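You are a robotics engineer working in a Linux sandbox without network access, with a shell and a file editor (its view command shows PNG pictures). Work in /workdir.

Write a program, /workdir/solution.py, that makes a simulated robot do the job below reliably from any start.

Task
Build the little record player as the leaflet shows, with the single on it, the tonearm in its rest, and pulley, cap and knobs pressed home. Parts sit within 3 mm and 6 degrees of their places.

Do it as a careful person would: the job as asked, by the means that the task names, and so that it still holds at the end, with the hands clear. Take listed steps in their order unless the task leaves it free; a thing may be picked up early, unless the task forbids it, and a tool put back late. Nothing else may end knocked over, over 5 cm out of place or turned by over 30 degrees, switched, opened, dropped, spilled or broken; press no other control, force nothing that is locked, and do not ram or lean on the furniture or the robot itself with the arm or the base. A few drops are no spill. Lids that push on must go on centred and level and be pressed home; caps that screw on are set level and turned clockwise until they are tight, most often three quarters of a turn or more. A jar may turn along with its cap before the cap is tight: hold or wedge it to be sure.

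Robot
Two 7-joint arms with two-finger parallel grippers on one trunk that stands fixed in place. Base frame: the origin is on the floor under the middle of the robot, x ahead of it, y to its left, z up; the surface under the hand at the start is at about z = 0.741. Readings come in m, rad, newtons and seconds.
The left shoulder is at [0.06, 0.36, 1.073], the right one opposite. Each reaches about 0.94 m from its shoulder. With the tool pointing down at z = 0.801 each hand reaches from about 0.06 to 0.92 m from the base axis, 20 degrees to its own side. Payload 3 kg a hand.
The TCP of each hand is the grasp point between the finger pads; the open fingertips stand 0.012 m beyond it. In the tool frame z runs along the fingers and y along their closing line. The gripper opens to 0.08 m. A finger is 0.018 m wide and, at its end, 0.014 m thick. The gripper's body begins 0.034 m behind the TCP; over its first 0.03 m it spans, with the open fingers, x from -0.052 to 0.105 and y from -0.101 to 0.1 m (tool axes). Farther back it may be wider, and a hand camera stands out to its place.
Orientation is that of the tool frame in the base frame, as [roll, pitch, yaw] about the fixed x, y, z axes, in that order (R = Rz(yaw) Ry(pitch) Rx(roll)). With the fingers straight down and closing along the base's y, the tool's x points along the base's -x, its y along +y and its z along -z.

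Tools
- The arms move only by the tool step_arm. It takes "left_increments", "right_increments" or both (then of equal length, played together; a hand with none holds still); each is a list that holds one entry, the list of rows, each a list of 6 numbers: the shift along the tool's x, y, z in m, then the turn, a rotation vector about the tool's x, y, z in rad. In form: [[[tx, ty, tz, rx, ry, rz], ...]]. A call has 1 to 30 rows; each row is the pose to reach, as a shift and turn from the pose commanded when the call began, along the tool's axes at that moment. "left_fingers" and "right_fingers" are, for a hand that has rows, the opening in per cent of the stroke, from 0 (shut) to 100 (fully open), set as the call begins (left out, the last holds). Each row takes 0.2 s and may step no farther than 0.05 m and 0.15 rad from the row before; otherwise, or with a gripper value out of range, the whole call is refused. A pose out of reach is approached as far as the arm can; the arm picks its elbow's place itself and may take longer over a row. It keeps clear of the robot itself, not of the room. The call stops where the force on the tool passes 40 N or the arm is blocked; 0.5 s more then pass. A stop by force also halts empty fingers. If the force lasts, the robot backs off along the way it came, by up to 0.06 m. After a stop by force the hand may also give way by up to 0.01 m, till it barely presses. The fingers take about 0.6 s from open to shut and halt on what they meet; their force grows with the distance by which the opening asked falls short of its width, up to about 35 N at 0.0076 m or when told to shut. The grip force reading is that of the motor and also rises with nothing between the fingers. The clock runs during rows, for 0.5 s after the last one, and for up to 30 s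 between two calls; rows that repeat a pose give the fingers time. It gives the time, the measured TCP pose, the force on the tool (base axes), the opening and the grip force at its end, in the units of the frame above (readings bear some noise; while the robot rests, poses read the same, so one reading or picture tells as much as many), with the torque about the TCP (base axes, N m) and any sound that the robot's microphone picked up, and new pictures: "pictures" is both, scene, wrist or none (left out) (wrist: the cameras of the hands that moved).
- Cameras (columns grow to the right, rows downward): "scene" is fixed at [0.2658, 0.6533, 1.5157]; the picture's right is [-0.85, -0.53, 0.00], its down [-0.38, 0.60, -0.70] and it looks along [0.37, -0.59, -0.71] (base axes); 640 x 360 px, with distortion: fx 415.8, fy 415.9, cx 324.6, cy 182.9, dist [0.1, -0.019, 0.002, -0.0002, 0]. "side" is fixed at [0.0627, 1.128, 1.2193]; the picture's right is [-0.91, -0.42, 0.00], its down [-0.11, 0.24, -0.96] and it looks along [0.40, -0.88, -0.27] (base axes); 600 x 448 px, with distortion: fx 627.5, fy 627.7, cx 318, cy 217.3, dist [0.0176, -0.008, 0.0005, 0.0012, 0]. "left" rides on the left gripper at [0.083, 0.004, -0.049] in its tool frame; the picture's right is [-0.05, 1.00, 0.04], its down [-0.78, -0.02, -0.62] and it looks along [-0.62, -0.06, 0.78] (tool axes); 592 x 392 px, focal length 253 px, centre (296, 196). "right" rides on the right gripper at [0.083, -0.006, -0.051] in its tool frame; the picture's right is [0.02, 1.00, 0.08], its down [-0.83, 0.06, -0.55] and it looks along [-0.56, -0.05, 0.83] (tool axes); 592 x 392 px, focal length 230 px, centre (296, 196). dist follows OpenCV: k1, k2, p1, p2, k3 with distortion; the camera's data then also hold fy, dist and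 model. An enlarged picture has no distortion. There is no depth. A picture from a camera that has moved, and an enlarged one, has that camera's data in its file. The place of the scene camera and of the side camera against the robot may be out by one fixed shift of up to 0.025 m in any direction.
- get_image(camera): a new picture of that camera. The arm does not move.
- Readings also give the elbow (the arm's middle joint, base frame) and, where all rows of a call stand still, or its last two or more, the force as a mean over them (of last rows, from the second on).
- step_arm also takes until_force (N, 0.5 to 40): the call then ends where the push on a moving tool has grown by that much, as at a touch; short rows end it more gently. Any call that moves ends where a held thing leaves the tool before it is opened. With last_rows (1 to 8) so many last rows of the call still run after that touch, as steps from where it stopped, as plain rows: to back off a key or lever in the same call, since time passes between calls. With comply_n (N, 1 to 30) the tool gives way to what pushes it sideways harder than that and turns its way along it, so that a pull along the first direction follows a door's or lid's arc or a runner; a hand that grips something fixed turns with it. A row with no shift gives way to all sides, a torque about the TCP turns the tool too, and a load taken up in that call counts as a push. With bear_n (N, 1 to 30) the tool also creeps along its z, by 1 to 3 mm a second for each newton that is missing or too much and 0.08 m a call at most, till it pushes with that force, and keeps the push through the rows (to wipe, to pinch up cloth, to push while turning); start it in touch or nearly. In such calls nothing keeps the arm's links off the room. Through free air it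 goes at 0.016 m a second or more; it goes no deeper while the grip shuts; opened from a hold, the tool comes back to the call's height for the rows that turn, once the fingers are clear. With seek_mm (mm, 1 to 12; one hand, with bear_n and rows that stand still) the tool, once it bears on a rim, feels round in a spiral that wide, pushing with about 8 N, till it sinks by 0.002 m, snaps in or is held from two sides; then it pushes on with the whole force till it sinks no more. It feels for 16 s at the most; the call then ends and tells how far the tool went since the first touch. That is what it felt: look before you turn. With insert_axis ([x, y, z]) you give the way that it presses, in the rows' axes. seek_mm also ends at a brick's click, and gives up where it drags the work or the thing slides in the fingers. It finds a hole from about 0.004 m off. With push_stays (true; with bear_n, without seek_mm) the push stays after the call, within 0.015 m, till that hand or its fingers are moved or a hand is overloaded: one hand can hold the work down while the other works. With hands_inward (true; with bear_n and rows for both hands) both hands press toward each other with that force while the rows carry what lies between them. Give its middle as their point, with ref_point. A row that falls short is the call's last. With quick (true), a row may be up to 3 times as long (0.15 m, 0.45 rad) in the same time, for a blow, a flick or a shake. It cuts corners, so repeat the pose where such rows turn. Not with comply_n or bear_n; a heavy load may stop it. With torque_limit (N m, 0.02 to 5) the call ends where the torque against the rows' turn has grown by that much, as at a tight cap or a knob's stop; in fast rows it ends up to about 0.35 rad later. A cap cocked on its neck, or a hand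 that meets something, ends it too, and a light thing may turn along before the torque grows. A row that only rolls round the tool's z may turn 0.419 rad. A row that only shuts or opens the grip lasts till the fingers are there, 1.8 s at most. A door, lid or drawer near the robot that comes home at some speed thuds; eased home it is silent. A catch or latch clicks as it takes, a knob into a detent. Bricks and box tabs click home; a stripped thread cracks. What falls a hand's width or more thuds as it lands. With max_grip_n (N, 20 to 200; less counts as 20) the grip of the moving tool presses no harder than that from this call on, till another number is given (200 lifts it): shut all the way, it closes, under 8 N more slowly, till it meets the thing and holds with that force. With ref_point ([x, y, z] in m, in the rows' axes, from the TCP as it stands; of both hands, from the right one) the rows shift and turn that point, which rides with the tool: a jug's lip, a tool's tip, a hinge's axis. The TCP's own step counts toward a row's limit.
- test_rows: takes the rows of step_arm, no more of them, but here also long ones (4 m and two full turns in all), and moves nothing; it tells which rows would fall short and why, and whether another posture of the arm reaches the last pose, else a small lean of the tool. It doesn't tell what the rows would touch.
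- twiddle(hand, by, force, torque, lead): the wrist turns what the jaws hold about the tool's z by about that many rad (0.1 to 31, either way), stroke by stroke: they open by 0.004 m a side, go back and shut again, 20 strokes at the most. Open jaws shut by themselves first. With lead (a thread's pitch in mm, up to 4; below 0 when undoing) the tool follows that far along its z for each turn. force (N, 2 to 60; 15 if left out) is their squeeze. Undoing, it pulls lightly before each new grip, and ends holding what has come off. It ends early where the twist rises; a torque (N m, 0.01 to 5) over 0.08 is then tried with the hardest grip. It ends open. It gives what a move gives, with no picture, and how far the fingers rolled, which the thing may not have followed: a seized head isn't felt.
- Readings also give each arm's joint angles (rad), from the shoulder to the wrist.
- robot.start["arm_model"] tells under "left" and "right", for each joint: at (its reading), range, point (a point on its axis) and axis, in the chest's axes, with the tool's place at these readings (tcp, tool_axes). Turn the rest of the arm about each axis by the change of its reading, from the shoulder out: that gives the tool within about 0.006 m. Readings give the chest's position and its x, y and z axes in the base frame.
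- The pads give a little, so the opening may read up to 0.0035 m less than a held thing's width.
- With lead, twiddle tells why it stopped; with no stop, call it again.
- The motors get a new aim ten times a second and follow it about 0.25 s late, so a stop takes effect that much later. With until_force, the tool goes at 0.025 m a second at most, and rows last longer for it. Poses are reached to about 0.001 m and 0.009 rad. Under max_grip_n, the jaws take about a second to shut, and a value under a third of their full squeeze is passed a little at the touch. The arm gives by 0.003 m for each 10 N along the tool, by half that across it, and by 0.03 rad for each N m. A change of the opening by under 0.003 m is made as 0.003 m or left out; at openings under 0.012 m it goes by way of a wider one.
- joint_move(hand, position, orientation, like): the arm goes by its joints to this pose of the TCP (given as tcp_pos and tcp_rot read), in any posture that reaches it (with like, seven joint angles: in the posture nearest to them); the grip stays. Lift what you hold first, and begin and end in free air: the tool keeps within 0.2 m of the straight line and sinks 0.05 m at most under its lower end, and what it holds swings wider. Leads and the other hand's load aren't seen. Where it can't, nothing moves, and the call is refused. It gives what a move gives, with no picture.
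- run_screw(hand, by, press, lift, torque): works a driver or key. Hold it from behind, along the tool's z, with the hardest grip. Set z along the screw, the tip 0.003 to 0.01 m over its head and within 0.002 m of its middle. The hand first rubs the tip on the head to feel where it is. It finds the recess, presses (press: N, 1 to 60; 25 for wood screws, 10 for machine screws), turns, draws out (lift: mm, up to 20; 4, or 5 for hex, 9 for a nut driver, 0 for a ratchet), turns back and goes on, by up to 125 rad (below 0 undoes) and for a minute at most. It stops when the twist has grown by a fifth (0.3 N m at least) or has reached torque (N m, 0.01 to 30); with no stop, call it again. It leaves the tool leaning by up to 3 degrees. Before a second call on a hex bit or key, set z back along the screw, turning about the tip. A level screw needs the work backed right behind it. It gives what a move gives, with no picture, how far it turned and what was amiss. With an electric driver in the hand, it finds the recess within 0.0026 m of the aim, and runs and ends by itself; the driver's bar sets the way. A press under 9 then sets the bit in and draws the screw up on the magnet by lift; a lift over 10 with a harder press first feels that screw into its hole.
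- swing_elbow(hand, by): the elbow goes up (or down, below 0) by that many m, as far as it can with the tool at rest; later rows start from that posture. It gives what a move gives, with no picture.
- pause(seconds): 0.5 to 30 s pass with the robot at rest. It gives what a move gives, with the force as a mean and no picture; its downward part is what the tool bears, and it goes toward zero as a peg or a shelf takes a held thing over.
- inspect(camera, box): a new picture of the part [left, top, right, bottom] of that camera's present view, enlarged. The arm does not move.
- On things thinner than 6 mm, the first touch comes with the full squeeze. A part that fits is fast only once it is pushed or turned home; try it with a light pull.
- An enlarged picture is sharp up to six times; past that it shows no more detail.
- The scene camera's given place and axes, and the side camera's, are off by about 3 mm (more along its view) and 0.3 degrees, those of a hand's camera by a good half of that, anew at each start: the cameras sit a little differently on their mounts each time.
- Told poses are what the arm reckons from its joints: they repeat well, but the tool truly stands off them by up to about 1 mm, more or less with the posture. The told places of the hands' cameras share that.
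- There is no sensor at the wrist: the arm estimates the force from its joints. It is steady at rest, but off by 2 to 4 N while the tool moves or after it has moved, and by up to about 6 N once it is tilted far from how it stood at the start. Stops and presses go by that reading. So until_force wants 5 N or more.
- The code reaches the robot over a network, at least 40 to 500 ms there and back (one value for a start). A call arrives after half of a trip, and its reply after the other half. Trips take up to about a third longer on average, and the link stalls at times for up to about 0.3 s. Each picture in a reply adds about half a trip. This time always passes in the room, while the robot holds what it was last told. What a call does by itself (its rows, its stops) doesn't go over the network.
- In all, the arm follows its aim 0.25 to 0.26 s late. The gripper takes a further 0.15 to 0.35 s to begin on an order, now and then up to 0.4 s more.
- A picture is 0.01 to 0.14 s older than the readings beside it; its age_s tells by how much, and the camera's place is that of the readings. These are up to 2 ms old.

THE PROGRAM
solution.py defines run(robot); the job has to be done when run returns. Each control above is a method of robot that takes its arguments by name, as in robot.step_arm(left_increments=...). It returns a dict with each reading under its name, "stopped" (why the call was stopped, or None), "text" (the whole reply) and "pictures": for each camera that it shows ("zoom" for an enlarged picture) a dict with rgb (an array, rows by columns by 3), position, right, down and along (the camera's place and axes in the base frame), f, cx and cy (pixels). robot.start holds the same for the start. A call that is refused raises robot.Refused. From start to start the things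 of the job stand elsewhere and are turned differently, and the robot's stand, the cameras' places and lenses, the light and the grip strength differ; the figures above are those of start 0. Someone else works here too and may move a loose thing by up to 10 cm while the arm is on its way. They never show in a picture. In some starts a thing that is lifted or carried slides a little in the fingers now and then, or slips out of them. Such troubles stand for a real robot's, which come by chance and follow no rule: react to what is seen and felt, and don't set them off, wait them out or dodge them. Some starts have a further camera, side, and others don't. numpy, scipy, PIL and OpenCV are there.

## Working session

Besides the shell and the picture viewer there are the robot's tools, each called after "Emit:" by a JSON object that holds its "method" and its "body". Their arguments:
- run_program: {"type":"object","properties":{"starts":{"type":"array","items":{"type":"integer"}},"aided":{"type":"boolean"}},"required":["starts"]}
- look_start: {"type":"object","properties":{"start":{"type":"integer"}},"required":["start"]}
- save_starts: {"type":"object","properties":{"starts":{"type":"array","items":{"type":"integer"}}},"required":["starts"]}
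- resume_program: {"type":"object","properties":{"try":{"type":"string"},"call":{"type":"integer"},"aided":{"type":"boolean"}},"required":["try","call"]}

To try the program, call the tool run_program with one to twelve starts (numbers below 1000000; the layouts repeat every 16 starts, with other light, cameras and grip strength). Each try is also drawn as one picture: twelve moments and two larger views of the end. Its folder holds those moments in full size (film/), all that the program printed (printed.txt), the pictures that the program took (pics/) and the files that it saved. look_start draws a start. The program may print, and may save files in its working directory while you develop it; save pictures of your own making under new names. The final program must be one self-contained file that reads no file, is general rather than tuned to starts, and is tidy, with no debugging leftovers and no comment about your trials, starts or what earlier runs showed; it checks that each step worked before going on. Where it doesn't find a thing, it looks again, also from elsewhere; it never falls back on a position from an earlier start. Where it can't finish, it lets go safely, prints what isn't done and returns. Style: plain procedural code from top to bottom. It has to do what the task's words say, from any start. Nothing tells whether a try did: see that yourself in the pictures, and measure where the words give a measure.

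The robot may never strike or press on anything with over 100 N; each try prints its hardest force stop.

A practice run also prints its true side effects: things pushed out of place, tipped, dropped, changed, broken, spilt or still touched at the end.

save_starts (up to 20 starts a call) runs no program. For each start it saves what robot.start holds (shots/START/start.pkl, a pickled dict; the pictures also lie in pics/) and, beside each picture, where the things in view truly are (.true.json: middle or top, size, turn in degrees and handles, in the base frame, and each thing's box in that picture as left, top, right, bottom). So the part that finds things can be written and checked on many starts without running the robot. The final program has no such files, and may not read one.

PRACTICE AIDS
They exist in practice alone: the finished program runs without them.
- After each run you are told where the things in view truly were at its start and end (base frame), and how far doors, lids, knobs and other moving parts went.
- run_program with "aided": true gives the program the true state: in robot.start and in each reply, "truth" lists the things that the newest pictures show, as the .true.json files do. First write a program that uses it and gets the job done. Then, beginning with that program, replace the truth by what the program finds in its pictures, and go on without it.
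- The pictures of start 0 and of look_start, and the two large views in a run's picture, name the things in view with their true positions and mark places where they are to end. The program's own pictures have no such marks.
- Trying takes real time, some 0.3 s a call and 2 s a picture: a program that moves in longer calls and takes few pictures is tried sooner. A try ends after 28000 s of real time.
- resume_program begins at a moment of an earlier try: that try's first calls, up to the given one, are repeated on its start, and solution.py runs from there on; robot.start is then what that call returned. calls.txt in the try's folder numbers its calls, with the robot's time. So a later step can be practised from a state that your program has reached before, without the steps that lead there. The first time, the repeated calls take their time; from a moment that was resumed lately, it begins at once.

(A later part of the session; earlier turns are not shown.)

```bash
cd /workdir && cat src/50_camera.py src/60_find.py
```

```text
# ---------------------------------------------------------------- hand cameras

def cover(view, points):
    """Marks the part of a picture that a convex lump hides."""
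    hull = cv2.convexHull(np.rint(project(view, points)).astype(np.int32))
    cv2.fillConvexPoly(view['open'], hull, 0)
    cv2.polylines(view['open'], [hull], True, 0, 2 + int(0.012 * view['f']))


def camera_pose(picture):
    left, _, right = np.linalg.svd(np.c_[picture['right'], picture['down'], picture['along']])
    return frame(picture['position'], left @ right)


def view_of(picture, pose, width, correction):
    view = {'rgb': picture['rgb'], 'pose': camera_pose(picture) @ correction, 'f': picture['f'], 'blurs': {},
            'centre': np.array([picture['cx'], picture['cy']]) - 0.5, 'open': np.zeros(picture['rgb'].shape[:2], np.uint8)}
    view['edges'] = edge_field(blurred(view, 1.0))
    view['open'][3:-3, 3:-3] = 255
    cover(view, placed(pose, lattice((-0.024, 0.024), (-0.102, 0.102), (-0.034, -0.07))))
    for levels in (FINGER[:2, 0], FINGER[1:3, 0], FINGER[2:, 0]):
        for lump in finger_points(width, levels, 2):
            cover(view, placed(pose, lump))
    return view


def snap(robot, hand, points):
    """A picture from a hand's camera, enlarged as far as it still shows these points."""
    camera = WORLD['camera'][hand]
    size = camera['size']
    spots = np.clip(project({**camera, 'pose': tool(hand) @ camera['mount']}, points), 0, size)
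    half = size / 2 * np.clip(((np.ptp(spots, axis=0) + 12) / size).max(), 1 / 6, 1)
    middle = np.clip((spots.min(0) + spots.max(0)) / 2, half, size - half)
    box = np.rint([middle - half, middle + half]).astype(int).ravel().tolist()
    picture = robot.inspect(camera=hand, box=box)['pictures']['zoom']
    return {**view_of(picture, tool(hand), opening(hand), camera['correction']), 'hand': hand}


def eye_at(hand, place, axes):
    """The tool pose that puts the hand's camera at this place."""
    return frame(place - axes @ WORLD['camera'][hand]['mount'][:3, 3], axes)


def look_at(robot, points, height, attempt=0, thing=None):
    """Two pictures of these points from side by side; later attempts come from other directions."""
    centre, heights = (points.min(0) + points.max(0)) / 2, height_map(thing)
    solid, body = widened(height_map(), 0.015), hand_points(0.08)
    options = []
    for hand, swing, back in itertools.product(SIDES, wrapped(circling(8)), (0.3, 0.0, 0.6)):
        eyes = [centre + yawed(swing) @ [-back * height, side * 0.065, height] for side in (-1, 1)]
        poses = [eye_at(hand, eye, pointing(swing, 0.42 - np.arctan(back))) for eye in eyes]
        cost = (3 * np.mean([hidden(eye, points, heights) for eye in eyes]) + 0.5 * abs(back - 0.3)
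                + (0.1 + 0.3 * min(attempt, 1)) * abs(wrapped(swing - 2.0 * attempt)) + 0.5 * apart(poses[0], tool(hand))
                - SIDES[hand] * centre[1] + 50 * any(sunk(solid, placed(pose, body)) > -0.02 for pose in poses))
        options.append((cost, hand, sorted(poses, key=lambda pose: apart(pose, tool(hand)))))
    views = []
    for _ in range(3):
        _, hand, poses = min(options, key=lambda option: option[0] + strain(option[1], *option[2]))
        views = []
        for pose in poses:
            arrived = travel(robot, hand, pose)
            if opening(hand) < 0.075:
                set_fingers(robot, hand, 0.08)
            views.append(snap(robot, hand, points))
            if not arrived and not near(tool(hand), pose, 0.03, 0.2):
                break
        else:
            break
    return views


def colour_misfit(kind, pose, views, heights):
    """How far a small part's colour lies outside its kind's range; a tonearm on its back must show its white cartridge."""
    points, ranges = np.vstack([SHAPES[kind]['points'] * share for share in (0.6, 0.8, 0.9)]), COLOURS.get(kind)
    if kind == 'tonearm' and pose[2, 2] < -0.5:
        points, ranges = lattice((-2, 0, 2), range(-150, -136, 3), [-9]), COLOURS['ring']
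    points = placed(pose, WORLD['scale'] * points)
    tones = np.vstack([(sample(view['rgb'], project(view, points))[in_sight(view, points, heights)] + 1.0)
                       / WORLD['camera'][view['hand']]['grey'] for view in views])
    if not ranges or len(tones) < 10:
        return 0.2 * bool(ranges)
    red, green, blue = np.log(np.median(tones, 0))
    colour = np.array([max(red, green, blue), red - green, green - blue])
    return np.abs(colour - np.clip(colour, *np.transpose(ranges))) @ [0.3, 0.6, 0.6]


# ---------------------------------------------------------------- finding things

def patch(centre, x, y):
    """The corners of a level rectangle with these half sides."""
    return centre + lattice((-x, x), (-y, y), [0])


def scan(kind, views, centre, yaws, half, cell, heights=None):
    """The best match for a large, level thing within half of centre, as (score, pose)."""
    guesses = [(kind, frame(centre, yawed(yaw))) for yaw in yaws]
    scores, shares = sum(sweep(view, guesses, half, cell, heights) for view in views)
    scores /= np.maximum(shares, 0.6 * len(views))
    which, *shift = np.unravel_index(scores.argmax(), scores.shape)
    return scores.max(), shifted(guesses[which][1], np.r_[np.array(shift) - round(half / cell), 0] * cell)


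def sightings(robot, hand):
    """Pictures of the plinth from many sides and distances, each with the pose that it shows."""
    plinth, solid, seen = the('plinth')['pose'], widened(height_map(), 0.02), []
    for swing, lean, distance in ((0, 0.15, 0.36), (0, 0.1, 0.18), (1.2, 0.3, 0.18), (1.2, -0.2, 0.34), (-1.2, -0.2, 0.34),
                                  (-1.2, -0.1, 0.19), (-2.4, 0.2, 0.18), (-2.4, 0.75, 0.34)):
        axes = pointing(bearing(hand, plinth[:3, 3]) + SIDES[hand] * swing, lean)
        goal = eye_at(hand, plinth[:3, 3] - distance * axes @ unit(np.array([-0.42, 0, 1])), axes)
        if strain(hand, goal) > 50 or sunk(solid, placed(goal, hand_points(0.08))) > -0.01:
            continue
        travel(robot, hand, goal)
        view = snap(robot, hand, placed(plinth, patch(0, 0.16, 0.125)))
        poses = [scan('plinth', [view], plinth[:3, 3] + rise * UP, [heading(plinth)], 0.03, 0.003)[1] for rise in (-0.01, 0, 0.01)]
        score, pose = best_fit('plinth', poses, [view], 0.008, (0.02, 0.02, 0.02, 0.01, 0.01, 0.05))
        log('calib', hand, swing, lean, distance, pose, agreement('plinth', pose, [view]))  #D
        dev_draw('cal', [view], [('plinth', pose)], None)  #D
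        seen.append((score, {**view, 'blurs': {}}, pose))
    return [(view, pose) for score, view, pose in seen if score > max(0.35, 0.75 * max(map(first, seen)))]


def calibrate(seen):
    """Works out the plinth's pose, the kit's scale and the errors of the cameras' mounts from the sightings."""
    plinth, marks = the('plinth'), lattice((-100, 100), (-70, 70), [0])

    def unpacked(x):
        corrections = {hand: frame(error[:3], turn(error[3:])) for hand, error in zip(SIDES, x[5:].reshape(2, 6))}
        return plinth['pose'] @ frame(x[:3], yawed(x[3])), WORLD['scale'] * (1 + x[4]), corrections

    def errors(x):
        pose, scale, corrections = unpacked(x)
        misses = [np.cross(placed(relative(view['pose'] @ corrections[view['hand']], pose), scale * marks),
                           unit(placed(relative(view['pose'], shown), WORLD['scale'] * marks))) for view, shown in seen]
        return np.r_[np.ravel(misses) / 0.0005, x[5:] / np.tile([0.002, 0.002, 0.004, 0.004, 0.004, 0.004], 2)]

    if any(sum(view['hand'] == hand for view, _ in seen) < 4 for hand in SIDES):
        return False
    result = least_squares(errors, np.zeros(17), x_scale=0.001, loss='soft_l1')
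    log('calibrated', (result.x[5:] * 1000).round(1), 'worst', np.abs(result.fun).max(), *unpacked(result.x)[:1], unpacked(result.x)[1] * 1000)  #D
    if np.abs(result.fun).max() > 8:
        return False
    plinth['pose'], WORLD['scale'], corrections = unpacked(result.x)
    for hand in SIDES:
        WORLD['camera'][hand]['correction'] = corrections[hand]
    return True


def sight_plinth(robot, centre):
    """The plinth's rough pose from high over a spot, or None."""
    for attempt, shift in enumerate((0, 0.2, -0.2, 0)):
        spot = centre + [0, shift, 0]
        views = look_at(robot, patch(spot, 0.25, 0.4), 0.42, attempt)
        _, pose = scan('plinth', views[:1], spot, circling(120), 0.35, 0.005)
        pose = fit('plinth', pose, views[:1], 0.012, (0.02, 0.02, 0.03, 0, 0, 0.1))
        log('plinth', pose, agreement('plinth', pose, views[:1]))  #D
        if agreement('plinth', pose, views[:1]) > 0.3:
            return pose
    return None


def find_bench(robot):
    """Finds the plinth, calibrates both cameras on it, and finds the board under it and the leaflet behind it."""
    for _ in range(3):
        pose = sight_plinth(robot, np.array([0.6, 0, WORLD['table'] + 0.055]))
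        if pose is None:
            return False
        WORLD['things'] = [{'kind': 'plinth', 'pose': pose}]
        if calibrate([sighting for hand in SIDES for sighting in sightings(robot, hand)]):
            break
    else:
        return False
    plinth = the('plinth')['pose']
    centre = plinth[:3, 3] - 46 * WORLD['scale'] * UP
    WORLD['table'] = centre[2] - 10 * WORLD['scale']
    heights, views = height_map(), []
    for hand, side in SIDES.items():
        travel(robot, hand, eye_at(hand, centre + [-0.14, 0.15 * side, 0.45], pointing(0, 0.2)))
        views.append(snap(robot, hand, patch(centre, 0.3, 0.55)))
    _, pose = scan('board', views, centre, heading(plinth) + np.arange(-0.7, 0.7, 0.015), 0.2, 0.005, heights)
    pose = fit('board', pose, views, 0.008, (0.02, 0.02, 0, 0, 0, 0.05), heights)
    log('board', pose, agreement('board', pose, views, heights))  #D
    WORLD['things'].append({'kind': 'board', 'pose': pose})
    felt = placed(pose, lattice(np.linspace(-0.35, 0.35, 60), np.linspace(-0.13, 0.13, 20), [0]))
    for view in views:
        tones = sample(view['rgb'], project(view, felt))[in_sight(view, felt, heights)]
        WORLD['camera'][view['hand']]['grey'] = np.median(tones, 0) + 1
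    behind = np.r_[placed(plinth, [-0.13, 0.22, 0])[:2], WORLD['table']]
    yaws = heading(plinth) + np.arange(-0.6, 0.6, 0.025)
    score, place, kind = max(((*scan(kind, views, behind, yaws, 0.18, 0.005, heights), kind) for kind in LEAFLETS), key=first)
    log(kind, score, place)  #D
    if score > 0.3:
        WORLD['things'].append({'kind': kind, 'pose': place})
    return agreement('board', pose, views, heights) > 0.25


def blob_contrast(view, grid, cell):
    """How far the colour at each spot differs from all that lies round it, at any of the small parts' sizes."""
    image = sample(blurred(view, 1.0), project(view, grid)) @ np.float32([[0.58, 2, 1.1], [0.58, -2, 1.1], [0.58, 0, -2.2]])
    best = 0
    for radius in np.array([0.0065, 0.01, 0.015, 0.022]) / cell:
        soft = cv2.GaussianBlur(image, (0, 0), 0.22 * radius)
        way = unit(soft - cv2.GaussianBlur(image, (0, 0), 0.8 * radius))
        ring = [np.roll(soft, shift, (0, 1)) for shift in np.rint(radius * around(12)[:, :2]).astype(int)]
        best = np.maximum(best, np.min([((soft - other) * way).sum(2) for other in ring], 0))
    return best


def blobs(views, centre):
    """Spots round centre where a small part may lie, as (score, pose)."""
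    cell, heights = 0.0015, height_map()
    grid = centre + np.dstack(np.meshgrid(np.arange(-0.17, 0.17, cell), np.arange(-0.24, 0.24, cell), [0.0], indexing='ij'))
    grid[..., 2] = cv2.morphologyEx(height_at(heights, grid), cv2.MORPH_OPEN, np.ones((31, 31), np.uint8)) + 0.012
    total, count = 0, 0
    for view in views:
        seen = in_sight(view, grid, heights)
        contrast = cv2.dilate(blob_contrast(view, grid, cell) * seen, np.ones((7, 7), np.uint8))
        total, count = total + np.log1p(contrast / 10) * seen, count + seen
    scores = cv2.GaussianBlur(total / (count + 0.2), (0, 0), 2)
    peaks = np.argwhere((scores == cv2.dilate(scores, np.ones((19, 19), np.uint8))) & (scores > 1.0))
    for kinds, doubt in ((('platter', 'single'), 0.5), (LEAFLETS, 9)):
        bare = height_map(*(thing for thing in WORLD['things'] if thing['kind'] in kinds))
        scores -= doubt * (height_at(widened(heights - bare, 0.006), grid) > 0)
    return [(scores[i, j], frame(grid[i, j])) for i, j in peaks if scores[i, j] > 1.0]


def attitudes(kind, pose):
    """The ways a small part can lie, or those close to a large part's rough pose."""
    if kind == 'rest':
        return [yawed(a) @ turn(tip) for tip in ((0, 0, 0), (np.pi / 2, 0, 0), (0, np.pi / 2, 0)) for a in circling(24)]
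    if kind in COLOURS:
        return [yawed(a) @ turn([0, tip, 0]) for tip, count in ((0, 1), (0.35, 8), (0.72, 16), (np.pi / 2, 24), (np.pi, 1))
                for a in circling(count)]
    if kind == 'tonearm':
        return [yawed(heading(pose) + a) @ turn([tip, 0, 0]) for a in (-0.04, -0.02, 0, 0.02, 0.04)
                for tip in (-0.1, -0.05, 0, 0.05, 0.1, 0.15)]
    return [turn(tip) @ yawed(heading(pose)) for tip in [0 * UP, *(0.1 * around(6)), *(0.22 * around(10)), *(0.38 * around(16))]]


def matches(views, guesses, cell, heights):
    """Outlines, given as (kind, pose) over one spot, shifted to where each fits best, with the likeliest first."""
    maps = [sweep(view, guesses, 30 * cell, cell, heights) for view in views]
    maps = [scores / np.maximum(shares, 0.6) for scores, shares in maps]
    rays = [(guesses[0][1] - view['pose'])[:3, 3] for view in views]
    best, shifts = np.full(len(guesses), -np.inf), np.zeros((len(guesses), 3))
    for rise in np.arange(-0.018, 0.025, 0.002) * max(1000 * cell, 1):
        scores = sum(np.roll(one, np.rint(rise * ray[:2] / ray[2] / cell).astype(int), (1, 2))
                     for one, ray in zip(maps, rays)).reshape(len(guesses), -1)
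        better = scores.max(1) > best
        shifts[better, :2] = (np.c_[np.unravel_index(scores[better].argmax(1), (61, 61))] - 30) * cell
        shifts[better, 2], best[better] = rise, scores[better].max(1)
    return [(guesses[k][0], shifted(guesses[k][1], shifts[k])) for k in np.argsort(-best)]


def tumbled(views, spot, kind, heights):
    """The likeliest poses of a large part that may have fallen: first its axis is sought, then its turn about that."""
    middle = frame([0, -0.06 * (kind == 'tonearm'), 0])
    if kind == 'tonearm':
        axes = [frame(axes=yawed(a) @ turn([tip, 0, 0])) for a in np.linspace(-0.6, 0.6, 41) for tip in np.linspace(-0.5, 0.5, 13)]
        turns = [frame(axes=yawed(a) @ turn([0, roll, 0])) for a in circling(2) for roll in circling(24)]
    else:
        tips = np.vstack([0.11 * k * around(1 + 5 * k) for k in range(6)])
        axes = [frame(rise * UP, turn(tip)) for rise in (0, -0.026, -0.013, 0.013, 0.026) for tip in tips]
        turns = [frame(axes=yawed(a)) for a in circling(30, 2 * np.pi / 3)]
    poses = [frame(placed(spot, middle[:3, 3]), yawed(heading(spot))) @ np.linalg.inv(middle)]
    for changes, cell in ((axes, 0.0025), (turns, 0.0018)):
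        guesses = [(kind, poses[0] @ middle @ change @ np.linalg.inv(middle)) for change in changes]
        poses = [fit(kind, pose, views, 0.005, (0.006,) * 3 + (0.1,) * 3, heights)
                 for _, pose in matches(views, guesses, cell, None)[:8]]
        poses.sort(key=lambda pose: -agreement(kind, pose, views, heights))
    return poses[:2]


def identify(views, spot, kinds, heights):
    """Which of these kinds lies at a spot and how, as (score, kind, pose)."""
    cell = 0.0007 if kinds[0] in COLOURS else 0.0012
    guesses = [(kind, frame(spot[:3, 3], axes)) for kind in kinds for axes in attitudes(kind, spot)]
    ranked, results = matches(views, guesses, cell, heights), []
    for kind in kinds:
        poses = [pose for other, pose in ranked if other == kind]
        level = next(pose for pose in poses if tilt(pose) < 0.01)
        for pose in [level] + (poses[:2] if len(kinds) > 1 else poses[:6] + [spot]):
            pose = fit(kind, pose, views, 3 * cell, (0.004,) * 3 + (0.2,) * 3, heights)
            results.append(judged(kind, pose, views, heights))
    score, kind, pose = max(results, key=first)
    if kind in COLOURS:
        others = [upended(pose), frame(pose[:3, 3], yawed(heading(pose)))]
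    else:
        others = tumbled(views, spot, kind, heights) if score < 0.6 else []
    for pose in others:
        pose = fit(kind, pose, views, 0.002, (0.003,) * 3 + (0.1,) * 3, heights)
        results.append(judged(kind, pose, views, heights))
    results.sort(key=lambda result: -result[0])  #D
    log('identify', results[0][2], *['%s%.2f' % (r[1][:4], r[0]) for r in results[:5]], dev_error(*results[0][1:]))  #D
    dev_draw('id', views, [results[0][1:]], heights)  #D
    return max(results, key=first)


def upended(pose):
    return pose @ frame(axes=turn([np.pi, 0, 0]))


def judged(kind, pose, views, heights):
    """A match as (score, kind, pose); a part is taken to lean or to stand on its head only where that shows clearly."""
    score = agreement(kind, pose, views, heights) - colour_misfit(kind, pose, views, heights)
    pose = upended(pose) if kind in EITHER_WAY_UP and pose[2, 2] < 0 else pose
    return score - 0.08 * (pose[2, 2] < -0.5) - min(0.1 * abs(np.sin(2 * tilt(pose))), 0.04), kind, pose


def examine(robot, spot, kinds, attempt=0, thing=None, margin=0.0):
    """The thing of one of these kinds that lies at a spot, or None; if faint or partly out of view, it gets a second look."""
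    small, before = kinds[0] in COLOURS, None
    for look in (attempt, attempt + 1):
        points = spot[:3, 3] + 0.028 * around(12) if small else extent({'kind': kinds[0], 'pose': spot})
        points = np.vstack([points + shift for shift in margin * around(4)])
        views = look_at(robot, points, margin + (0.17 if small else 0.21), look, thing)
        score, kind, pose = identify(views, spot, kinds, height_map(thing, the('board')))
        at_seat = thing and apart(pose, seat_of(thing)) < 0.009 and (pose - seat_of(thing))[2, 3] > -0.004
        if score < (0.65 if small and not at_seat and claimed(pose, 0.009, thing) else 0.35):
            break
        found = {'kind': kind, 'pose': pose}
        framed = np.abs(extent(found) - np.clip(extent(found), points.min(0), points.max(0)))[:, :2].max() < 0.012
        confirmed = before == kind and np.linalg.norm((pose - spot)[:3, 2:] * [0.01, 1]) < 0.003
        if confirmed or (score > 0.53 and (framed or before)):
            return found
        before, spot, margin = kind, pose, 0.0
    return None


def claimed(pose, reach, own=None):
    """Whether a spot is within reach of a pin, a stand or a small part that is known already."""
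    solids = [lump[:, :2] for thing in WORLD['things'] if thing is not own
              for lump in lumps(thing['kind'], thing['pose']) if len(lump) > 4]
    return any(np.ptp(solid, axis=0).max() < 0.045 and np.linalg.norm(solid.mean(0) - pose[:2, 3]) < reach for solid in solids)


def missing():
    kinds = [kind for kind, _ in STEPS]
    for thing in WORLD['things']:
        if thing['kind'] in kinds:
            kinds.remove(thing['kind'])
    return kinds


def search_large(robot, surveys, attempt):
    """Looks closely at whatever may be a missing large part, first at the height where it usually lies."""
    for kind, levels, yaws in (('platter', (8, 34, 60, 84), circling(20, 2 * np.pi / 3)), ('single', (30, 4, 52, 74), [0]),
                               ('tonearm', (19, 48, 76), circling(144))):
        for group, least in ((levels[:1], 0.3), (levels, 0.2)):
            if kind not in missing():
                break
            heights = height_map(the('board'))
            leads = [scan(kind, views, centre + level * WORLD['scale'] * UP, yaws, 0.22, 0.0025, heights)
                     for views, centre in surveys for level in group]
            log('leads', kind, np.round([lead[0] for lead in leads], 2))  #D
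            for score, spot in sorted(leads, key=first, reverse=True)[:len(group)]:
                found = score > least and kind in missing() and examine(robot, spot, [kind], attempt)
                if found:
                    WORLD['things'].append(found)


def search_small(robot, surveys, attempt):
    """Looks closely at whatever may be a missing small part, till a number of spots have shown none."""
    leads = [(score - 0.4 * sum(apart(spot, other) < 0.014 for other in WORLD['blanks']), spot)
             for survey in surveys for score, spot in blobs(*survey)]
    tried, patience = [], 5 + 2 * attempt
    for score, spot in sorted(leads, key=first, reverse=True):
        if not patience or not set(missing()) & set(COLOURS):
            break
        if claimed(spot, 0.014 - 0.003 * attempt) or any(apart(spot, other) < 0.014 for other in tried):
            continue
        log('blob', score, spot)  #D
        tried.append(spot)
        beside = [thing['kind'] for thing in WORLD['things'] if apart(thing['pose'], spot) < 0.04]
        found = examine(robot, spot, [kind for kind in COLOURS if kind in missing() or kind not in beside], attempt)
        if found and found['kind'] in missing() and not claimed(found['pose'], 0.009):
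            WORLD['things'].append(found)
        else:
            WORLD['blanks'].append(spot)
            patience -= 1


def search(robot, centres, attempt):
    """Looks over the table round these spots for the parts that are missing."""
    log('SEARCH', len(centres), attempt, missing())  #D
    surveys = [(look_at(robot, patch(centre, 0.14, 0.21), 0.34, attempt), centre) for centre in centres]
    for views, centre in surveys: dev_draw('survey', views, [('ring', frame(centre))], None)  #D
    search_large(robot, surveys, attempt)
    search_small(robot, surveys, attempt)


def search_table(robot, attempt):
    spots = [(-0.36, -0.14), (-0.36, 0.08), (0, 0.08), (0, -0.14), (0.36, -0.14), (0.36, 0.08)]
    search(robot, placed(the('board')['pose'], (1 + 0.15 * attempt) * np.c_[spots, np.zeros(6)]), attempt)


def forget(thing):
    WORLD['things'] = [other for other in WORLD['things'] if other is not thing]


def locate(robot, thing, doubts):
    """Measures a part anew, searching for it if it is no longer where it was; tells whether it was found."""
    kind, last = thing['kind'], thing['pose']
    looks = [(last, 0.0)] * 2 + [(seat_of(thing), 0.0)] * int(apart(last, seat_of(thing)) < 0.04)
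    for attempt, (spot, margin) in enumerate(looks + [(last, 0.07)] * 2 * (kind not in COLOURS)):
        found = examine(robot, spot, [kind], attempt + doubts, thing, margin)
        if found:
            thing['pose'] = found['pose']
            return True
    forget(thing)
    for attempt in range(4):
        known = len(WORLD['things'])
        if attempt:
            search_table(robot, attempt - 1)
        else:
            search(robot, [np.r_[last[:2, 3], the('board')['pose'][2, 3]]], 0)
        for found in WORLD['things'][known:]:
            if found['kind'] == kind:
                forget(found)
                thing['pose'] = found['pose']
                WORLD['things'].append(thing)
                return True
    return False


def move_plinth(pose):
    """Notes a new pose of the plinth; what is mounted on it goes along."""
    change = pose @ np.linalg.inv(the('plinth')['pose'])
    for thing in WORLD['things']:
        if thing['kind'] == 'plinth' or thing.get('mounted'):
            thing['pose'] = change @ thing['pose']


def snap_past_load(robot, hand, points):
    view, held = snap(robot, hand, points), WORLD['held']
    for lump in lumps(held['kind'], tool(hand) @ held['grip']) if held else ():
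        cover(view, lump)
    return view


def plinth_in_place(robot, hand, thing):
    """Measures the plinth round a part that is in or over its seat; tells whether it is about where it was."""
    plinth, heights = the('plinth')['pose'], height_map(the('plinth'), WORLD['held'])
    views = [snap_past_load(robot, hand, patch(seat_of(thing)[:3, 3], 0.1, 0.1))]
    dragged = shifted(plinth, (thing['pose'] - seat_of(thing))[:3, 3] * [1, 1, 0])
    score, pose = best_fit('plinth', [plinth, dragged], views, 0.004, (0.004, 0.004, 0.0002, 0, 0, 0.01), heights)
    log('plinth', score, (pose - plinth)[:3, 3] * 1000, np.degrees(heading(pose) - heading(plinth)))  #D
    dev_draw('plinth', views, [('plinth', pose)], heights)  #D
    if score > 0.3:
        trust = 0.3 if WORLD['held'] and thing['kind'] == 'single' else 1
        move_plinth(blend(plinth, shifted(pose, (plinth - pose)[2, 3] * UP), trust))
    return score > 0.3


def refind_plinth(robot, hand):
    """Looks for the plinth from higher up."""
    plinth = the('plinth')['pose']
    travel(robot, hand, eye_at(hand, plinth[:3, 3] + [-0.1, 0, 0.34], pointing(0, 0.1)))
    views = [snap_past_load(robot, hand, patch(plinth[:3, 3], 0.28, 0.28))]
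    _, pose = scan('plinth', views, plinth[:3, 3], heading(plinth) + np.arange(-0.7, 0.7, 0.02), 0.14, 0.003)
    move_plinth(best_fit('plinth', [plinth, pose], views, 0.006, (0.01, 0.01, 0, 0, 0, 0.05))[1])
    log('REFIND', the('plinth')['pose'])  #D
```

```bash
cd /workdir && cat src/70_plan.py src/80_handle.py
```

```text
# ---------------------------------------------------------------- choosing grips

def sizes(thing):
    return WORLD['scale'] * np.array(SIZES[thing['kind']])


def seat_of(thing):
    return the('plinth')['pose'] @ frame(WORLD['scale'] * np.array(thing['seat']))


def rise_of(thing):
    """How high over its seat a part first meets its pin or socket."""
    _, _, _, foot, top = sizes(thing)
    return top - foot - WORLD['scale'] * thing['seat'][2]


def room(thing):
    """The height map without a thing, as it is and with two margins."""
    heights = height_map(thing)
    return [heights, widened(heights, 0.003), widened(heights, 0.009)]


def crowding(maps, points):
    """A cost for a hand that comes close to other things, prohibitive where it would meet them."""
    depths = np.array([sunk(heights, points) for heights in maps])
    return np.clip(depths / 0.002, 0, 1) @ [40, 3, 1] + 2000 * max(depths[0], 0)


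def leaning(pose):
    return np.pi - tilt(pose)


def upright(thing):
    """Whether a part can be taken from above, square to its own axis."""
    return thing['pose'][2, 2] > (0.97 if thing['kind'] in COLOURS else 0.8)


def closing_lines(thing):
    """The directions along which the fingers can close on a part, as (direction, width there, cost)."""
    kind, (x, y, z), width = thing['kind'], thing['pose'][:3, :3].T, sizes(thing)[0]
    if kind == 'tonearm':
        return [(x, width, 0)]
    if kind in ('rod', 'hub'):
        return [(turn(roll * y) @ x, width, 0) for roll in np.linspace(-0.4, 0.4, 11)]
    if kind == 'platter' or (kind != 'rest' and abs(z[2]) > 0.97):
        return [(unit(np.cross(z, way)), width, 0) for way in around(24)[:12]]
    over_corners = [(way, np.ptp(extent(thing) @ way), 14) for way in around(24)[:12]]
    if kind == 'rest':
        return [(line, size, 0) for line, size in ((y, width), (x, 1.5 * width)) if abs(line[2]) < 0.72] + over_corners
    return [(unit(np.cross(z, UP)), width, 0)] + [(z, -2 * sizes(thing)[3], 0)] * int(abs(z[2]) < 0.2) + over_corners


def handholds(thing):
    """Where a part can be gripped, as (cost, piece); the tonearm also offers its rod and the weight's stud."""
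    if thing['kind'] != 'tonearm':
        return [(0, thing)]
    level = frame(thing['pose'][:3, 3], closing(thing['pose'][:3, 1]) * [-1, 1, -1])
    rods = [(y / 8 + 15 * (not upright(thing)), {'kind': 'rod', 'pose': level @ frame([0, -y * WORLD['scale'], 0])})
            for y in (25, 35, 50, 60, 80, 95, 110)]
    if not upright(thing):
        return rods + [(0, {'kind': 'hub', 'pose': level})]
    return rods + [(0, thing), (14, {'kind': 'stud', 'pose': thing['pose'] @ frame([0, 33 * WORLD['scale'], 0])})]


def closing(line):
    """Tool axes with the fingers closing along a line and pointing down as far as that lets them."""
    ahead = unit(np.cross(line, np.cross(line, UP)))
    return np.c_[np.cross(line, ahead), line, ahead]


def rim_grips(thing, maps):
    """Ways to take the single with one finger in its hole and one at its rim, the tips bearing on what lies under it."""
    width, ways = sizes(thing)[0] + 0.009, []
    points, tips = hand_points(width), np.vstack(finger_points(width, [12], 4))
    for way, side, share in itertools.product(around(36), (1, -1), (0, 0.5, 1)):
        hole, rim = placed(thing['pose'], np.outer([18.4, 87.4], WORLD['scale'] * way))
        goal = frame((hole + rim) / 2, closing(side * unit((rim - hole) * [1, 1, share])))
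        goal = goal @ frame(-UP * max(sunk(maps[0], placed(goal, tips)), 0.003))
        depths = 12 - 1000 * placed(np.linalg.inv(goal), [hole, rim])[:, 2]
        if depths.min() > -1.5 and depths.max() < 19:
            cost = crowding(maps, placed(goal, points)) + 30 / (depths.min() + 3) + 0.4 * np.ptp(depths) + leaning(goal)
            ways += [(cost + strain(hand, goal, shifted(goal, 0.04 * UP)), hand, goal @ frame(0.002 * UP), width) for hand in SIDES]
    return ways


def grips(thing, maps, offsets=(0,)):
    """Ways to take a part, with the pads beside its middle by these offsets, as (cost, hand, tool pose, opening)."""
    if thing['kind'] == 'single':
        return rim_grips(thing, maps)
    pose, (_, low, high, _, _) = thing['pose'], sizes(thing)
    band = placed(pose, np.outer(np.arange(low, high, 0.0005), UP))
    if upright(thing):
        slides = np.unique(np.maximum(high + np.array([-0.002, 0.001, 0.004, 0.006]), low + 0.0135))
    else:
        slides = np.unique(np.maximum(low + np.array([0.008, 0.012, 0.015, 0.018]), 0))
    ways = []
    for (line, width, base), side in itertools.product(closing_lines(thing), (1, -1)):
        level = closing(side * line)
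        square = np.arctan2(*(-pose[:3, 2] @ level)[::2])
        leans = square + np.array([-0.3, -0.15, 0, 0.15, 0.3, 0.6]) if upright(thing) else np.arange(-0.56, 0.85, 0.08)
        for gap, offset in itertools.product((0.014, 0.007), offsets):
            points = hand_points(width + gap)
            for lean, slide in itertools.product(leans, slides if abs(line @ pose[:3, 2]) < 0.5 and pose[2, 2] > -0.5 else [0]):
                goal = frame(placed(pose, slide * UP) + offset * level[:, 0], level @ turn([0, lean, 0]))
                goal = shifted(goal, UP * np.clip(sunk(maps[0], placed(goal, points)) + 0.0013, 0, 0.014))
                x, _, z = 1000 * placed(np.linalg.inv(goal), band).T
                contact = 0.5 * np.sum((abs(x) < 7.5) & (z > -6.5) & (z < 11) & (abs(x) + z < 17))
                if contact >= 2.5:
                    cost = base + crowding(maps, placed(goal, points)) + 20 / contact + 2 * leaning(goal) + 0.01 / gap
                    cost += 400 * abs(offset)
                    ways += [(cost + strain(hand, goal, shifted(goal, 0.04 * UP)), hand, goal, width + gap) for hand in SIDES]
    return ways


def seatings(thing, hand, grip, maps):
    """Tool poses that put a part, held at grip in the tool's frame, into its seat, as (cost, pose).

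    The finger in the single's hole stays over the spindle; let go, the single slides down round the adaptor.
    """
    seat, points, ways = seat_of(thing), hand_points(sizes(thing)[0] + 0.008), []
    inward = unit(the('plinth')['pose'][:3, 3] - seat[:3, 3])
    for angle in circling({'tonearm': 1, 'rest': 2}.get(thing['kind'], 24)):
        goal = seat @ frame(axes=yawed(angle)) @ np.linalg.inv(grip)
        if thing['kind'] == 'single':
            goal = shifted(goal, UP * np.clip(sunk(maps[2], placed(goal, points)) + 0.0005, 0, 0.03))
        if leaning(goal) < 0.5:
            ways.append((strain(hand, goal, shifted(goal, 0.05 * UP)) + crowding(maps, placed(goal, points))
                         + 6 * leaning(goal) + 0.2 * (1 + goal[:3, 0] @ inward), goal))
    return ways


def free_spots(thing, heights):
    """Open, flat spots on the felt or the plinth from which a hand can take a part to its seat, as (cost, place)."""
    seat, spots = seat_of(thing)[:3, 3], []
    need = np.linalg.norm(extent(thing) - thing['pose'][:3, 3], axis=1).max() + 0.012
    for base in (the('board')['pose'], the('plinth')['pose']):
        flat = np.abs(heights - base[2, 3]) < 0.001
        clear = cv2.distanceTransform(flat.astype(np.uint8), cv2.DIST_L2, 5) * MAP_CELL
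        for spot in placed(base, lattice(np.arange(-0.36, 0.37, 0.015), np.arange(-0.15, 0.16, 0.015), [0])):
            if height_at(clear, spot) > min(need, 0.05):
                onward = min(strain(hand, *(frame(p, pointing(bearing(hand, p), -0.3)) for p in (spot, seat))) for hand in SIDES)
                way = np.linalg.norm(spot - seat) + np.linalg.norm(spot - thing['pose'][:3, 3])
                spots.append((onward + 2 * way + 60 * max(need + 0.025 - height_at(clear, spot), 0), spot))
    chosen = []
    for cost, spot in sorted(spots, key=lambda item: item[0]):
        if len(chosen) < 8 and all(np.linalg.norm(spot - other) > 0.07 for _, other in chosen):
            chosen.append((cost, spot))
    return chosen


def settling(thing):
    """The tilt from which a part that is let go still rights itself, with a margin."""
    return 0.5 * np.arctan2(sizes(thing)[0], -2 * sizes(thing)[3])


def stances(thing, grip):
    """Tool axes that bring a held part nearest to upright, or else onto its side, as (cost, axes, whether on its side)."""
    if thing['kind'] == 'tonearm':
        options = [pointing(0, lean) @ turn([roll, 0, 0]) for lean, roll in itertools.product(np.linspace(-0.8, 0.8, 21), repeat=2)]
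        axes = min(options, key=lambda axes: tilt(axes @ grip[:3]) + 2 * abs(axes[2] @ grip[:3, 1]))
        return [(8 + 6 * tilt(axes @ grip[:3]), axes, False)]
    leans = np.arange(-0.6, 1.1, 0.04)
    tilts = np.array([tilt(pointing(0, lean) @ grip[:3]) for lean in leans])
    choices = {np.argmin(tilts + 9 * (abs(leans) > limit)) for limit in (0.5, 0.65, 0.81)}
    standing = [(8 + 6 * tilts[k], pointing(0, leans[k]), False) for k in choices if tilts[k] < settling(thing)]
    choices = {np.argmin(abs(tilts - 1.5) + 9 * (abs(leans) > limit)) for limit in (0.5, 0.81, 0.93, 1.1)}
    return standing or [(16 + 40 * abs(tilts[k] - 1.5), pointing(0, leans[k]), True) for k in choices]


def stopovers(thing, hand, grip, maps, spots):
    """Tool poses that set a held part down for a new grip, or bring it as low as the hand can, as (cost, pose)."""
    width, _, _, foot, _ = sizes(thing)
    points, body, ways = hand_points(max(width, -2 * foot) + 0.008), np.vstack(lumps(thing['kind'], grip)), []
    for base, axes, lying in stances(thing, grip):
        height = -(body @ axes[2]).min()
        fall = max(0.001 - (points @ axes[2]).min() - height, 0)
        base += fall * (50 if thing['kind'] == 'tonearm' else 400 if lying else 3000)
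        for (extra, spot), yaw in itertools.product(spots, circling(12)):
            goal = frame(spot - yawed(yaw) @ axes @ grip[:3, 3] * [1, 1, 0] + (height + fall) * UP, yawed(yaw) @ axes)
            cost = base + extra + strain(hand, goal) + crowding(maps, placed(goal, points))
            cost += 30 * (np.ptp(height_at(maps[0], extent({**thing, 'pose': goal @ grip}))) > 0.003)
            if lying:
                following = frame(spot + 0.016 * UP, pointing(np.arctan2(*(goal @ grip)[1::-1, 2]), 0.7))
                cost += crowding(maps, placed(following, points)) + min(strain(other, following) for other in SIDES)
            ways.append((cost, goal))
    return ways


def cheapest(ways, start):
    """The best of these (cost, pose), with a liking for those that need no further turn from start."""
    angles = [np.linalg.norm(difference(start, goal)[3:]) for _, goal in ways]
    return min([(cost + 0.3 * angle + 0.4 * (angle > 0.15), goal) for (cost, goal), angle in zip(ways, angles)],
               key=first, default=(np.inf, start))


def destination(thing, hand, start, grip, maps, spots, may_seat=True):
    """Where best to take a part from the tool pose start, as (cost, tool pose, whether that is its seat)."""
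    direct = (*cheapest(seatings(thing, hand, grip, maps) if may_seat else [], start), True)
    if direct[0] < 9:
        return direct
    return min(direct, (*cheapest(stopovers(thing, hand, grip, maps, spots), start), False), key=first)


def choose_grip(thing, offsets=(0,)):
    """The grip that is best together with what has to follow it, as (hand, tool pose, opening), or None."""
    maps, ways = room(thing), []
    spots = free_spots(thing, maps[0])
    for extra, piece in handholds(thing):
        for cost, hand, goal, width in grips(piece, maps, offsets):
            cost += extra + 0.1 * abs(heading(goal))
            cost += sum(3 * (goal[:3, 1] @ other[:3, 1]) ** 4 for other in thing['tried'] if apart(goal, other) < 0.01)
            askew = leaning(relative(goal, thing['pose']))
            least = cost + 8 * (askew > 0.5) + 8 * (askew > 0.8 + settling(thing))
            ways.append((least + 30 * max(askew - 2.4, 0) * (thing['kind'] in COLOURS), cost, hand, goal, width))
    best, chosen = 90, None
    for least, cost, hand, goal, width in sorted((way for way in ways if way[1] < 50), key=first)[:250]:
        if least > best - 0.5:
            break
        onward = destination(thing, hand, goal, relative(goal, thing['pose']), maps, spots)[0]
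        if cost + onward < best and onward < 60:
            best, chosen = cost + onward, (hand, goal, width)
    log('grip', thing['kind'], best, *(chosen or ()))  #D
    return chosen


# ---------------------------------------------------------------- handling a part with one hand

# The ways a part can slip between the pads: shifts and turns in the tool's axes.
SLIPS = np.vstack([np.c_[lattice(np.linspace(-0.005, 0.005, 5), [0], np.linspace(-0.005, 0.01, 7)), np.zeros((35, 3))],
                   np.c_[np.zeros((16, 3)), np.kron([[-0.36], [-0.24], [-0.14], [-0.06], [0.06], [0.14], [0.24], [0.36]], np.eye(3)[1:])]])


def release(robot, hand):
    """Opens the fingers a little and draws the hand back."""
    follow(robot, {hand: [tool(hand)] * 3}, width=max(opening(hand), 0.008) + 0.009)
    WORLD['held'] = None
    back = aim(hand) @ frame(-0.02 * UP)
    follow(robot, {hand: [back, shifted(back, 0.02 * UP)]}, step=0.012)


def unmoved(robot, hand, thing):
    """A last look at a part from over it; tells whether it still lies there."""
    kind, heights = thing['kind'], height_map(thing, the('board'))
    views = [snap(robot, hand, np.vstack([extent(thing), patch(thing['pose'][:3, 3], 0.025, 0.025)]))]
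    score, pose = best_fit(kind, [thing['pose']], views, 0.002, (0.002, 0.002, 0.0002, 0, 0, 0.02), heights)
    log('before grip', score, (pose - thing['pose'])[:3, 3] * 1000, dev_error(kind, pose))  #D
    dev_draw('pre', views, [(kind, pose)], heights)  #D
    if drawn(views[0], kind, thing['pose'], heights)[3] < 0.3:
        return True
    if score < 0.3 or apart(pose, thing['pose']) > 0.004:
        return False
    thing['pose'] = pose
    return True


def lift(robot, hand, thing):
    """Lifts a gripped part; one that brings the plinth up with it is set back. Tells whether it came free."""
    start, on_pin = aim(hand), apart(thing['pose'], seat_of(thing)) < 0.004
    clear = (seat_of(thing) - thing['pose'])[2, 3] + rise_of(thing) + 0.005
    follow(robot, {hand: [shifted(start, max(0.025, clear * on_pin) * UP)]}, step=0.003 if on_pin else 0.006)
    if on_pin and not plinth_in_place(robot, hand, thing):
        lower(robot, hand, start, np.arange(0.024, 0, -0.002))
        release(robot, hand)
        return False
    return True


def take(robot, thing, hand, goal, width):
    """Grips a part and lifts it clear; tells whether it is between the fingers."""
    before, back = thing['pose'], -closing(goal[:3, 1])[:, 2]
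    seen_twice = any(apart(goal, other) < 0.004 for other in thing['tried'])
    thing['tried'].append(goal)
    if not travel(robot, hand, shifted(goal, (0.03 - sizes(thing)[3]) * back)):
        return False
    if not unmoved(robot, hand, thing) and not seen_twice:
        return False
    goal = shifted(goal, (thing['pose'] - before)[:3, 3])
    set_fingers(robot, hand, width)
    way_down = [shifted(goal, height * back) for height in (0.028, 0.022, 0.016, 0.012, 0.008, 0.004, 0.002, 0)]
    if not follow(robot, {hand: way_down}, step=0.007, until_force=9) and not near(tool(hand), goal, 0.0035, 0.03):
        log('BLOCKED')  #D
        follow(robot, {hand: [shifted(goal, 0.04 * back)]})
        return False
    set_fingers(robot, hand, 0)
    if empty(hand) or not width - 0.019 < opening(hand) < width - 0.004:
        log('EMPTY')  #D
        release(robot, hand)
        return False
    grip = relative(tool(hand), thing['pose'])
    thing.update(hand=hand, grip=grip, first_grip=grip, match=0.7, tried=[])
    WORLD['held'] = thing
    return lift(robot, hand, thing)


def measure_grip(robot, hand, thing):
    """Measures how a part sits in the fingers now; if it matches worse than before, it may have slipped."""
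    kind, axes, play = thing['kind'], tool(hand)[:3, :3], (0.002,) * 3 + (0.08,) * 3
    expected = thing['pose'] = tool(hand) @ thing['grip']
    views = [snap(robot, hand, np.vstack([extent(thing), patch(expected[:3, 3], 0.024, 0.024)]))]
    score, pose = best_fit(kind, [expected, tool(hand) @ thing['first_grip']], views, 0.002, play)
    scores = [score]  #D
    for size in (1, 0.4) if score < 0.88 * thing['match'] else ():
        slipped = [frame(pose[:3, 3] + axes @ slip[:3], turn(axes @ slip[3:]) @ pose[:3, :3]) for slip in size * SLIPS]
        score, pose = max((score, pose), best_fit(kind, slipped, views, 0.002, play), key=lambda result: result[0] + 0.04 * (result[1] is pose))
        scores.append(score)  #D
    log('held', np.round(scores, 2), 'change', (relative(tool(hand), pose) - thing['grip'])[:3, 3] * 1000, np.degrees(axes.T @ expected[:3, :3] @ difference(expected, pose)[3:]), dev_error(kind, pose))  #D
    dev_draw('held', views, [(kind, pose)], None)  #D
    if score > 0.3:
        thing.update(pose=pose, grip=relative(tool(hand), pose), match=max(score, 0.6))


def lower(robot, hand, goal, heights, force=9):
    """Lowers a hand through these heights over a pose till it meets something; returns the height that is left."""
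    follow(robot, {hand: [shifted(goal, height * UP) for height in heights]}, until_force=force)
    return (tool(hand) - goal)[2, 3]


def insert(robot, hand, goal, rise, spiral):
    """Lowers a held part onto its pin by feel, from rise over its seat, where it meets the pin; tells whether it went on."""
    follow(robot, {hand: [shifted(goal, (rise + 0.006) * UP), shifted(goal, (rise + 0.003) * UP)]}, step=0.01)
    left = lower(robot, hand, goal, np.r_[rise + np.arange(0.002, -0.004, -0.001), np.arange(rise - 0.005, 0, -0.002), 0])
    if left > 0.004 and not empty(hand):
        log('MET at', left * 1000, 'rise', rise * 1000)  #D
        left = lower(robot, hand, goal, np.r_[np.arange(left, 0, -0.001), 0], 14)
    if left > 0.004 and not empty(hand):
        follow(robot, {hand: [aim(hand)] * 5}, bear_n=10, seek_mm=spiral, insert_axis=(-UP @ aim(hand)[:3, :3]).tolist())
        log('SEEK', (tool(hand) - goal)[:3, 3] * 1000)  #D
        felt = (tool(hand) - goal)[:3, 3] * [1, 1, 0]
        goal = shifted(goal, unit(felt) * max(np.linalg.norm(felt) - 0.0015, 0))
        left = lower(robot, hand, goal, np.r_[np.arange((tool(hand) - goal)[2, 3], 0, -0.002), 0])
    log('down to', (tool(hand) - goal)[:3, 3] * 1000)  #D
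    if left > 0.004:
        follow(robot, {hand: [shifted(aim(hand), (rise + 0.014 - left) * UP)]}, step=0.005)
    return left <= 0.004


def carry(robot, hand, thing):
    """Takes a held part to its seat, or else to a spot where it can be gripped anew, and lets go of it."""
    spots, tries = free_spots(thing, height_map(thing)), 0
    for moves in range(12):
        if empty(hand) or overloaded():
            break
        measure_grip(robot, hand, thing)
        cost, goal, seated = destination(thing, hand, tool(hand), thing['grip'], room(thing), spots, tries < 3 and moves < 9)
        log('destination', cost, goal, seated)  #D
        above = shifted(goal, (rise_of(thing) + 0.014 if seated else 0.019) * UP)
        if cost > 100:
            break
        if not near(tool(hand), above, 0.012, 0.15):
            travel(robot, hand, above)
            continue
        if not seated:
            lower(robot, hand, goal, np.arange(0.012, 0.002, -0.003))
            break
        tries, on_plinth = tries + 1, relative(the('plinth')['pose'], goal)
        spiral = 1 if thing['kind'] == 'weight' else 2 + tries
        if not plinth_in_place(robot, hand, thing):
            refind_plinth(robot, hand)
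        elif insert(robot, hand, the('plinth')['pose'] @ on_plinth, rise_of(thing), spiral):
            thing['pose'] = frame(seat_of(thing)[:3, 3], (tool(hand) @ thing['grip'])[:3, :3])
            release(robot, hand)
            return
    put_down(robot, hand, thing)


def put_down(robot, hand, thing):
    """Lets go of a part as low as the hand can bring it; one that has fallen is expected down there, too."""
    heights, pose = height_map(thing), tool(hand) @ thing['grip']
    gap = -sunk(heights, extent({**thing, 'pose': pose}))
    thing['pose'] = shifted(pose, -max(gap, 0) * UP)
    gap = min(gap, 0.0015 - sunk(heights, placed(tool(hand), hand_points(opening(hand) + 0.009))))
    if empty(hand): log('LOST', tool(hand))  #D
    if gap > 0 and not empty(hand):
        lower(robot, hand, aim(hand), -np.r_[np.arange(0, gap, 0.003), gap + 0.0005])
    release(robot, hand)


def press(robot, thing, force):
    """Presses a part down with the shut fingertips; tells whether it took that force."""
    maps, points = room(thing), hand_points(0)
    top, sink = placed(thing['pose'], -sizes(thing)[3] * UP), (thing['pose'] - seat_of(thing))[2, 3] * UP
    goals = [frame(top, pointing(yaw, lean)) @ frame([0.005 * np.sign(lean), 0, -0.012])
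             for yaw in circling(24) for lean in (-0.3, -0.15, 0, 0.15, 0.3)]
    _, hand, goal = min(((strain(hand, goal) + 0.2 * abs(heading(goal)) + apart(tool(hand), goal) + 12 * leaning(goal)
                          + crowding(maps, placed(goal, points) - sink), hand, goal)
                         for hand in SIDES for goal in goals), key=first)
    if not travel(robot, hand, shifted(goal, 0.05 * UP)):
        return False
    set_fingers(robot, hand, 0)
    follow(robot, {hand: [shifted(goal, 0.004 * UP)]}, step=0.015)
    pressed = not follow(robot, {hand: [shifted(goal, -0.02 * UP)]}, step=0.00125, until_force=force)
    log('pressed', (tool(hand) - goal)[:3, 3] * 1000)  #D
    follow(robot, {hand: [shifted(aim(hand), 0.05 * UP)]}, step=0.015)
    return pressed
```

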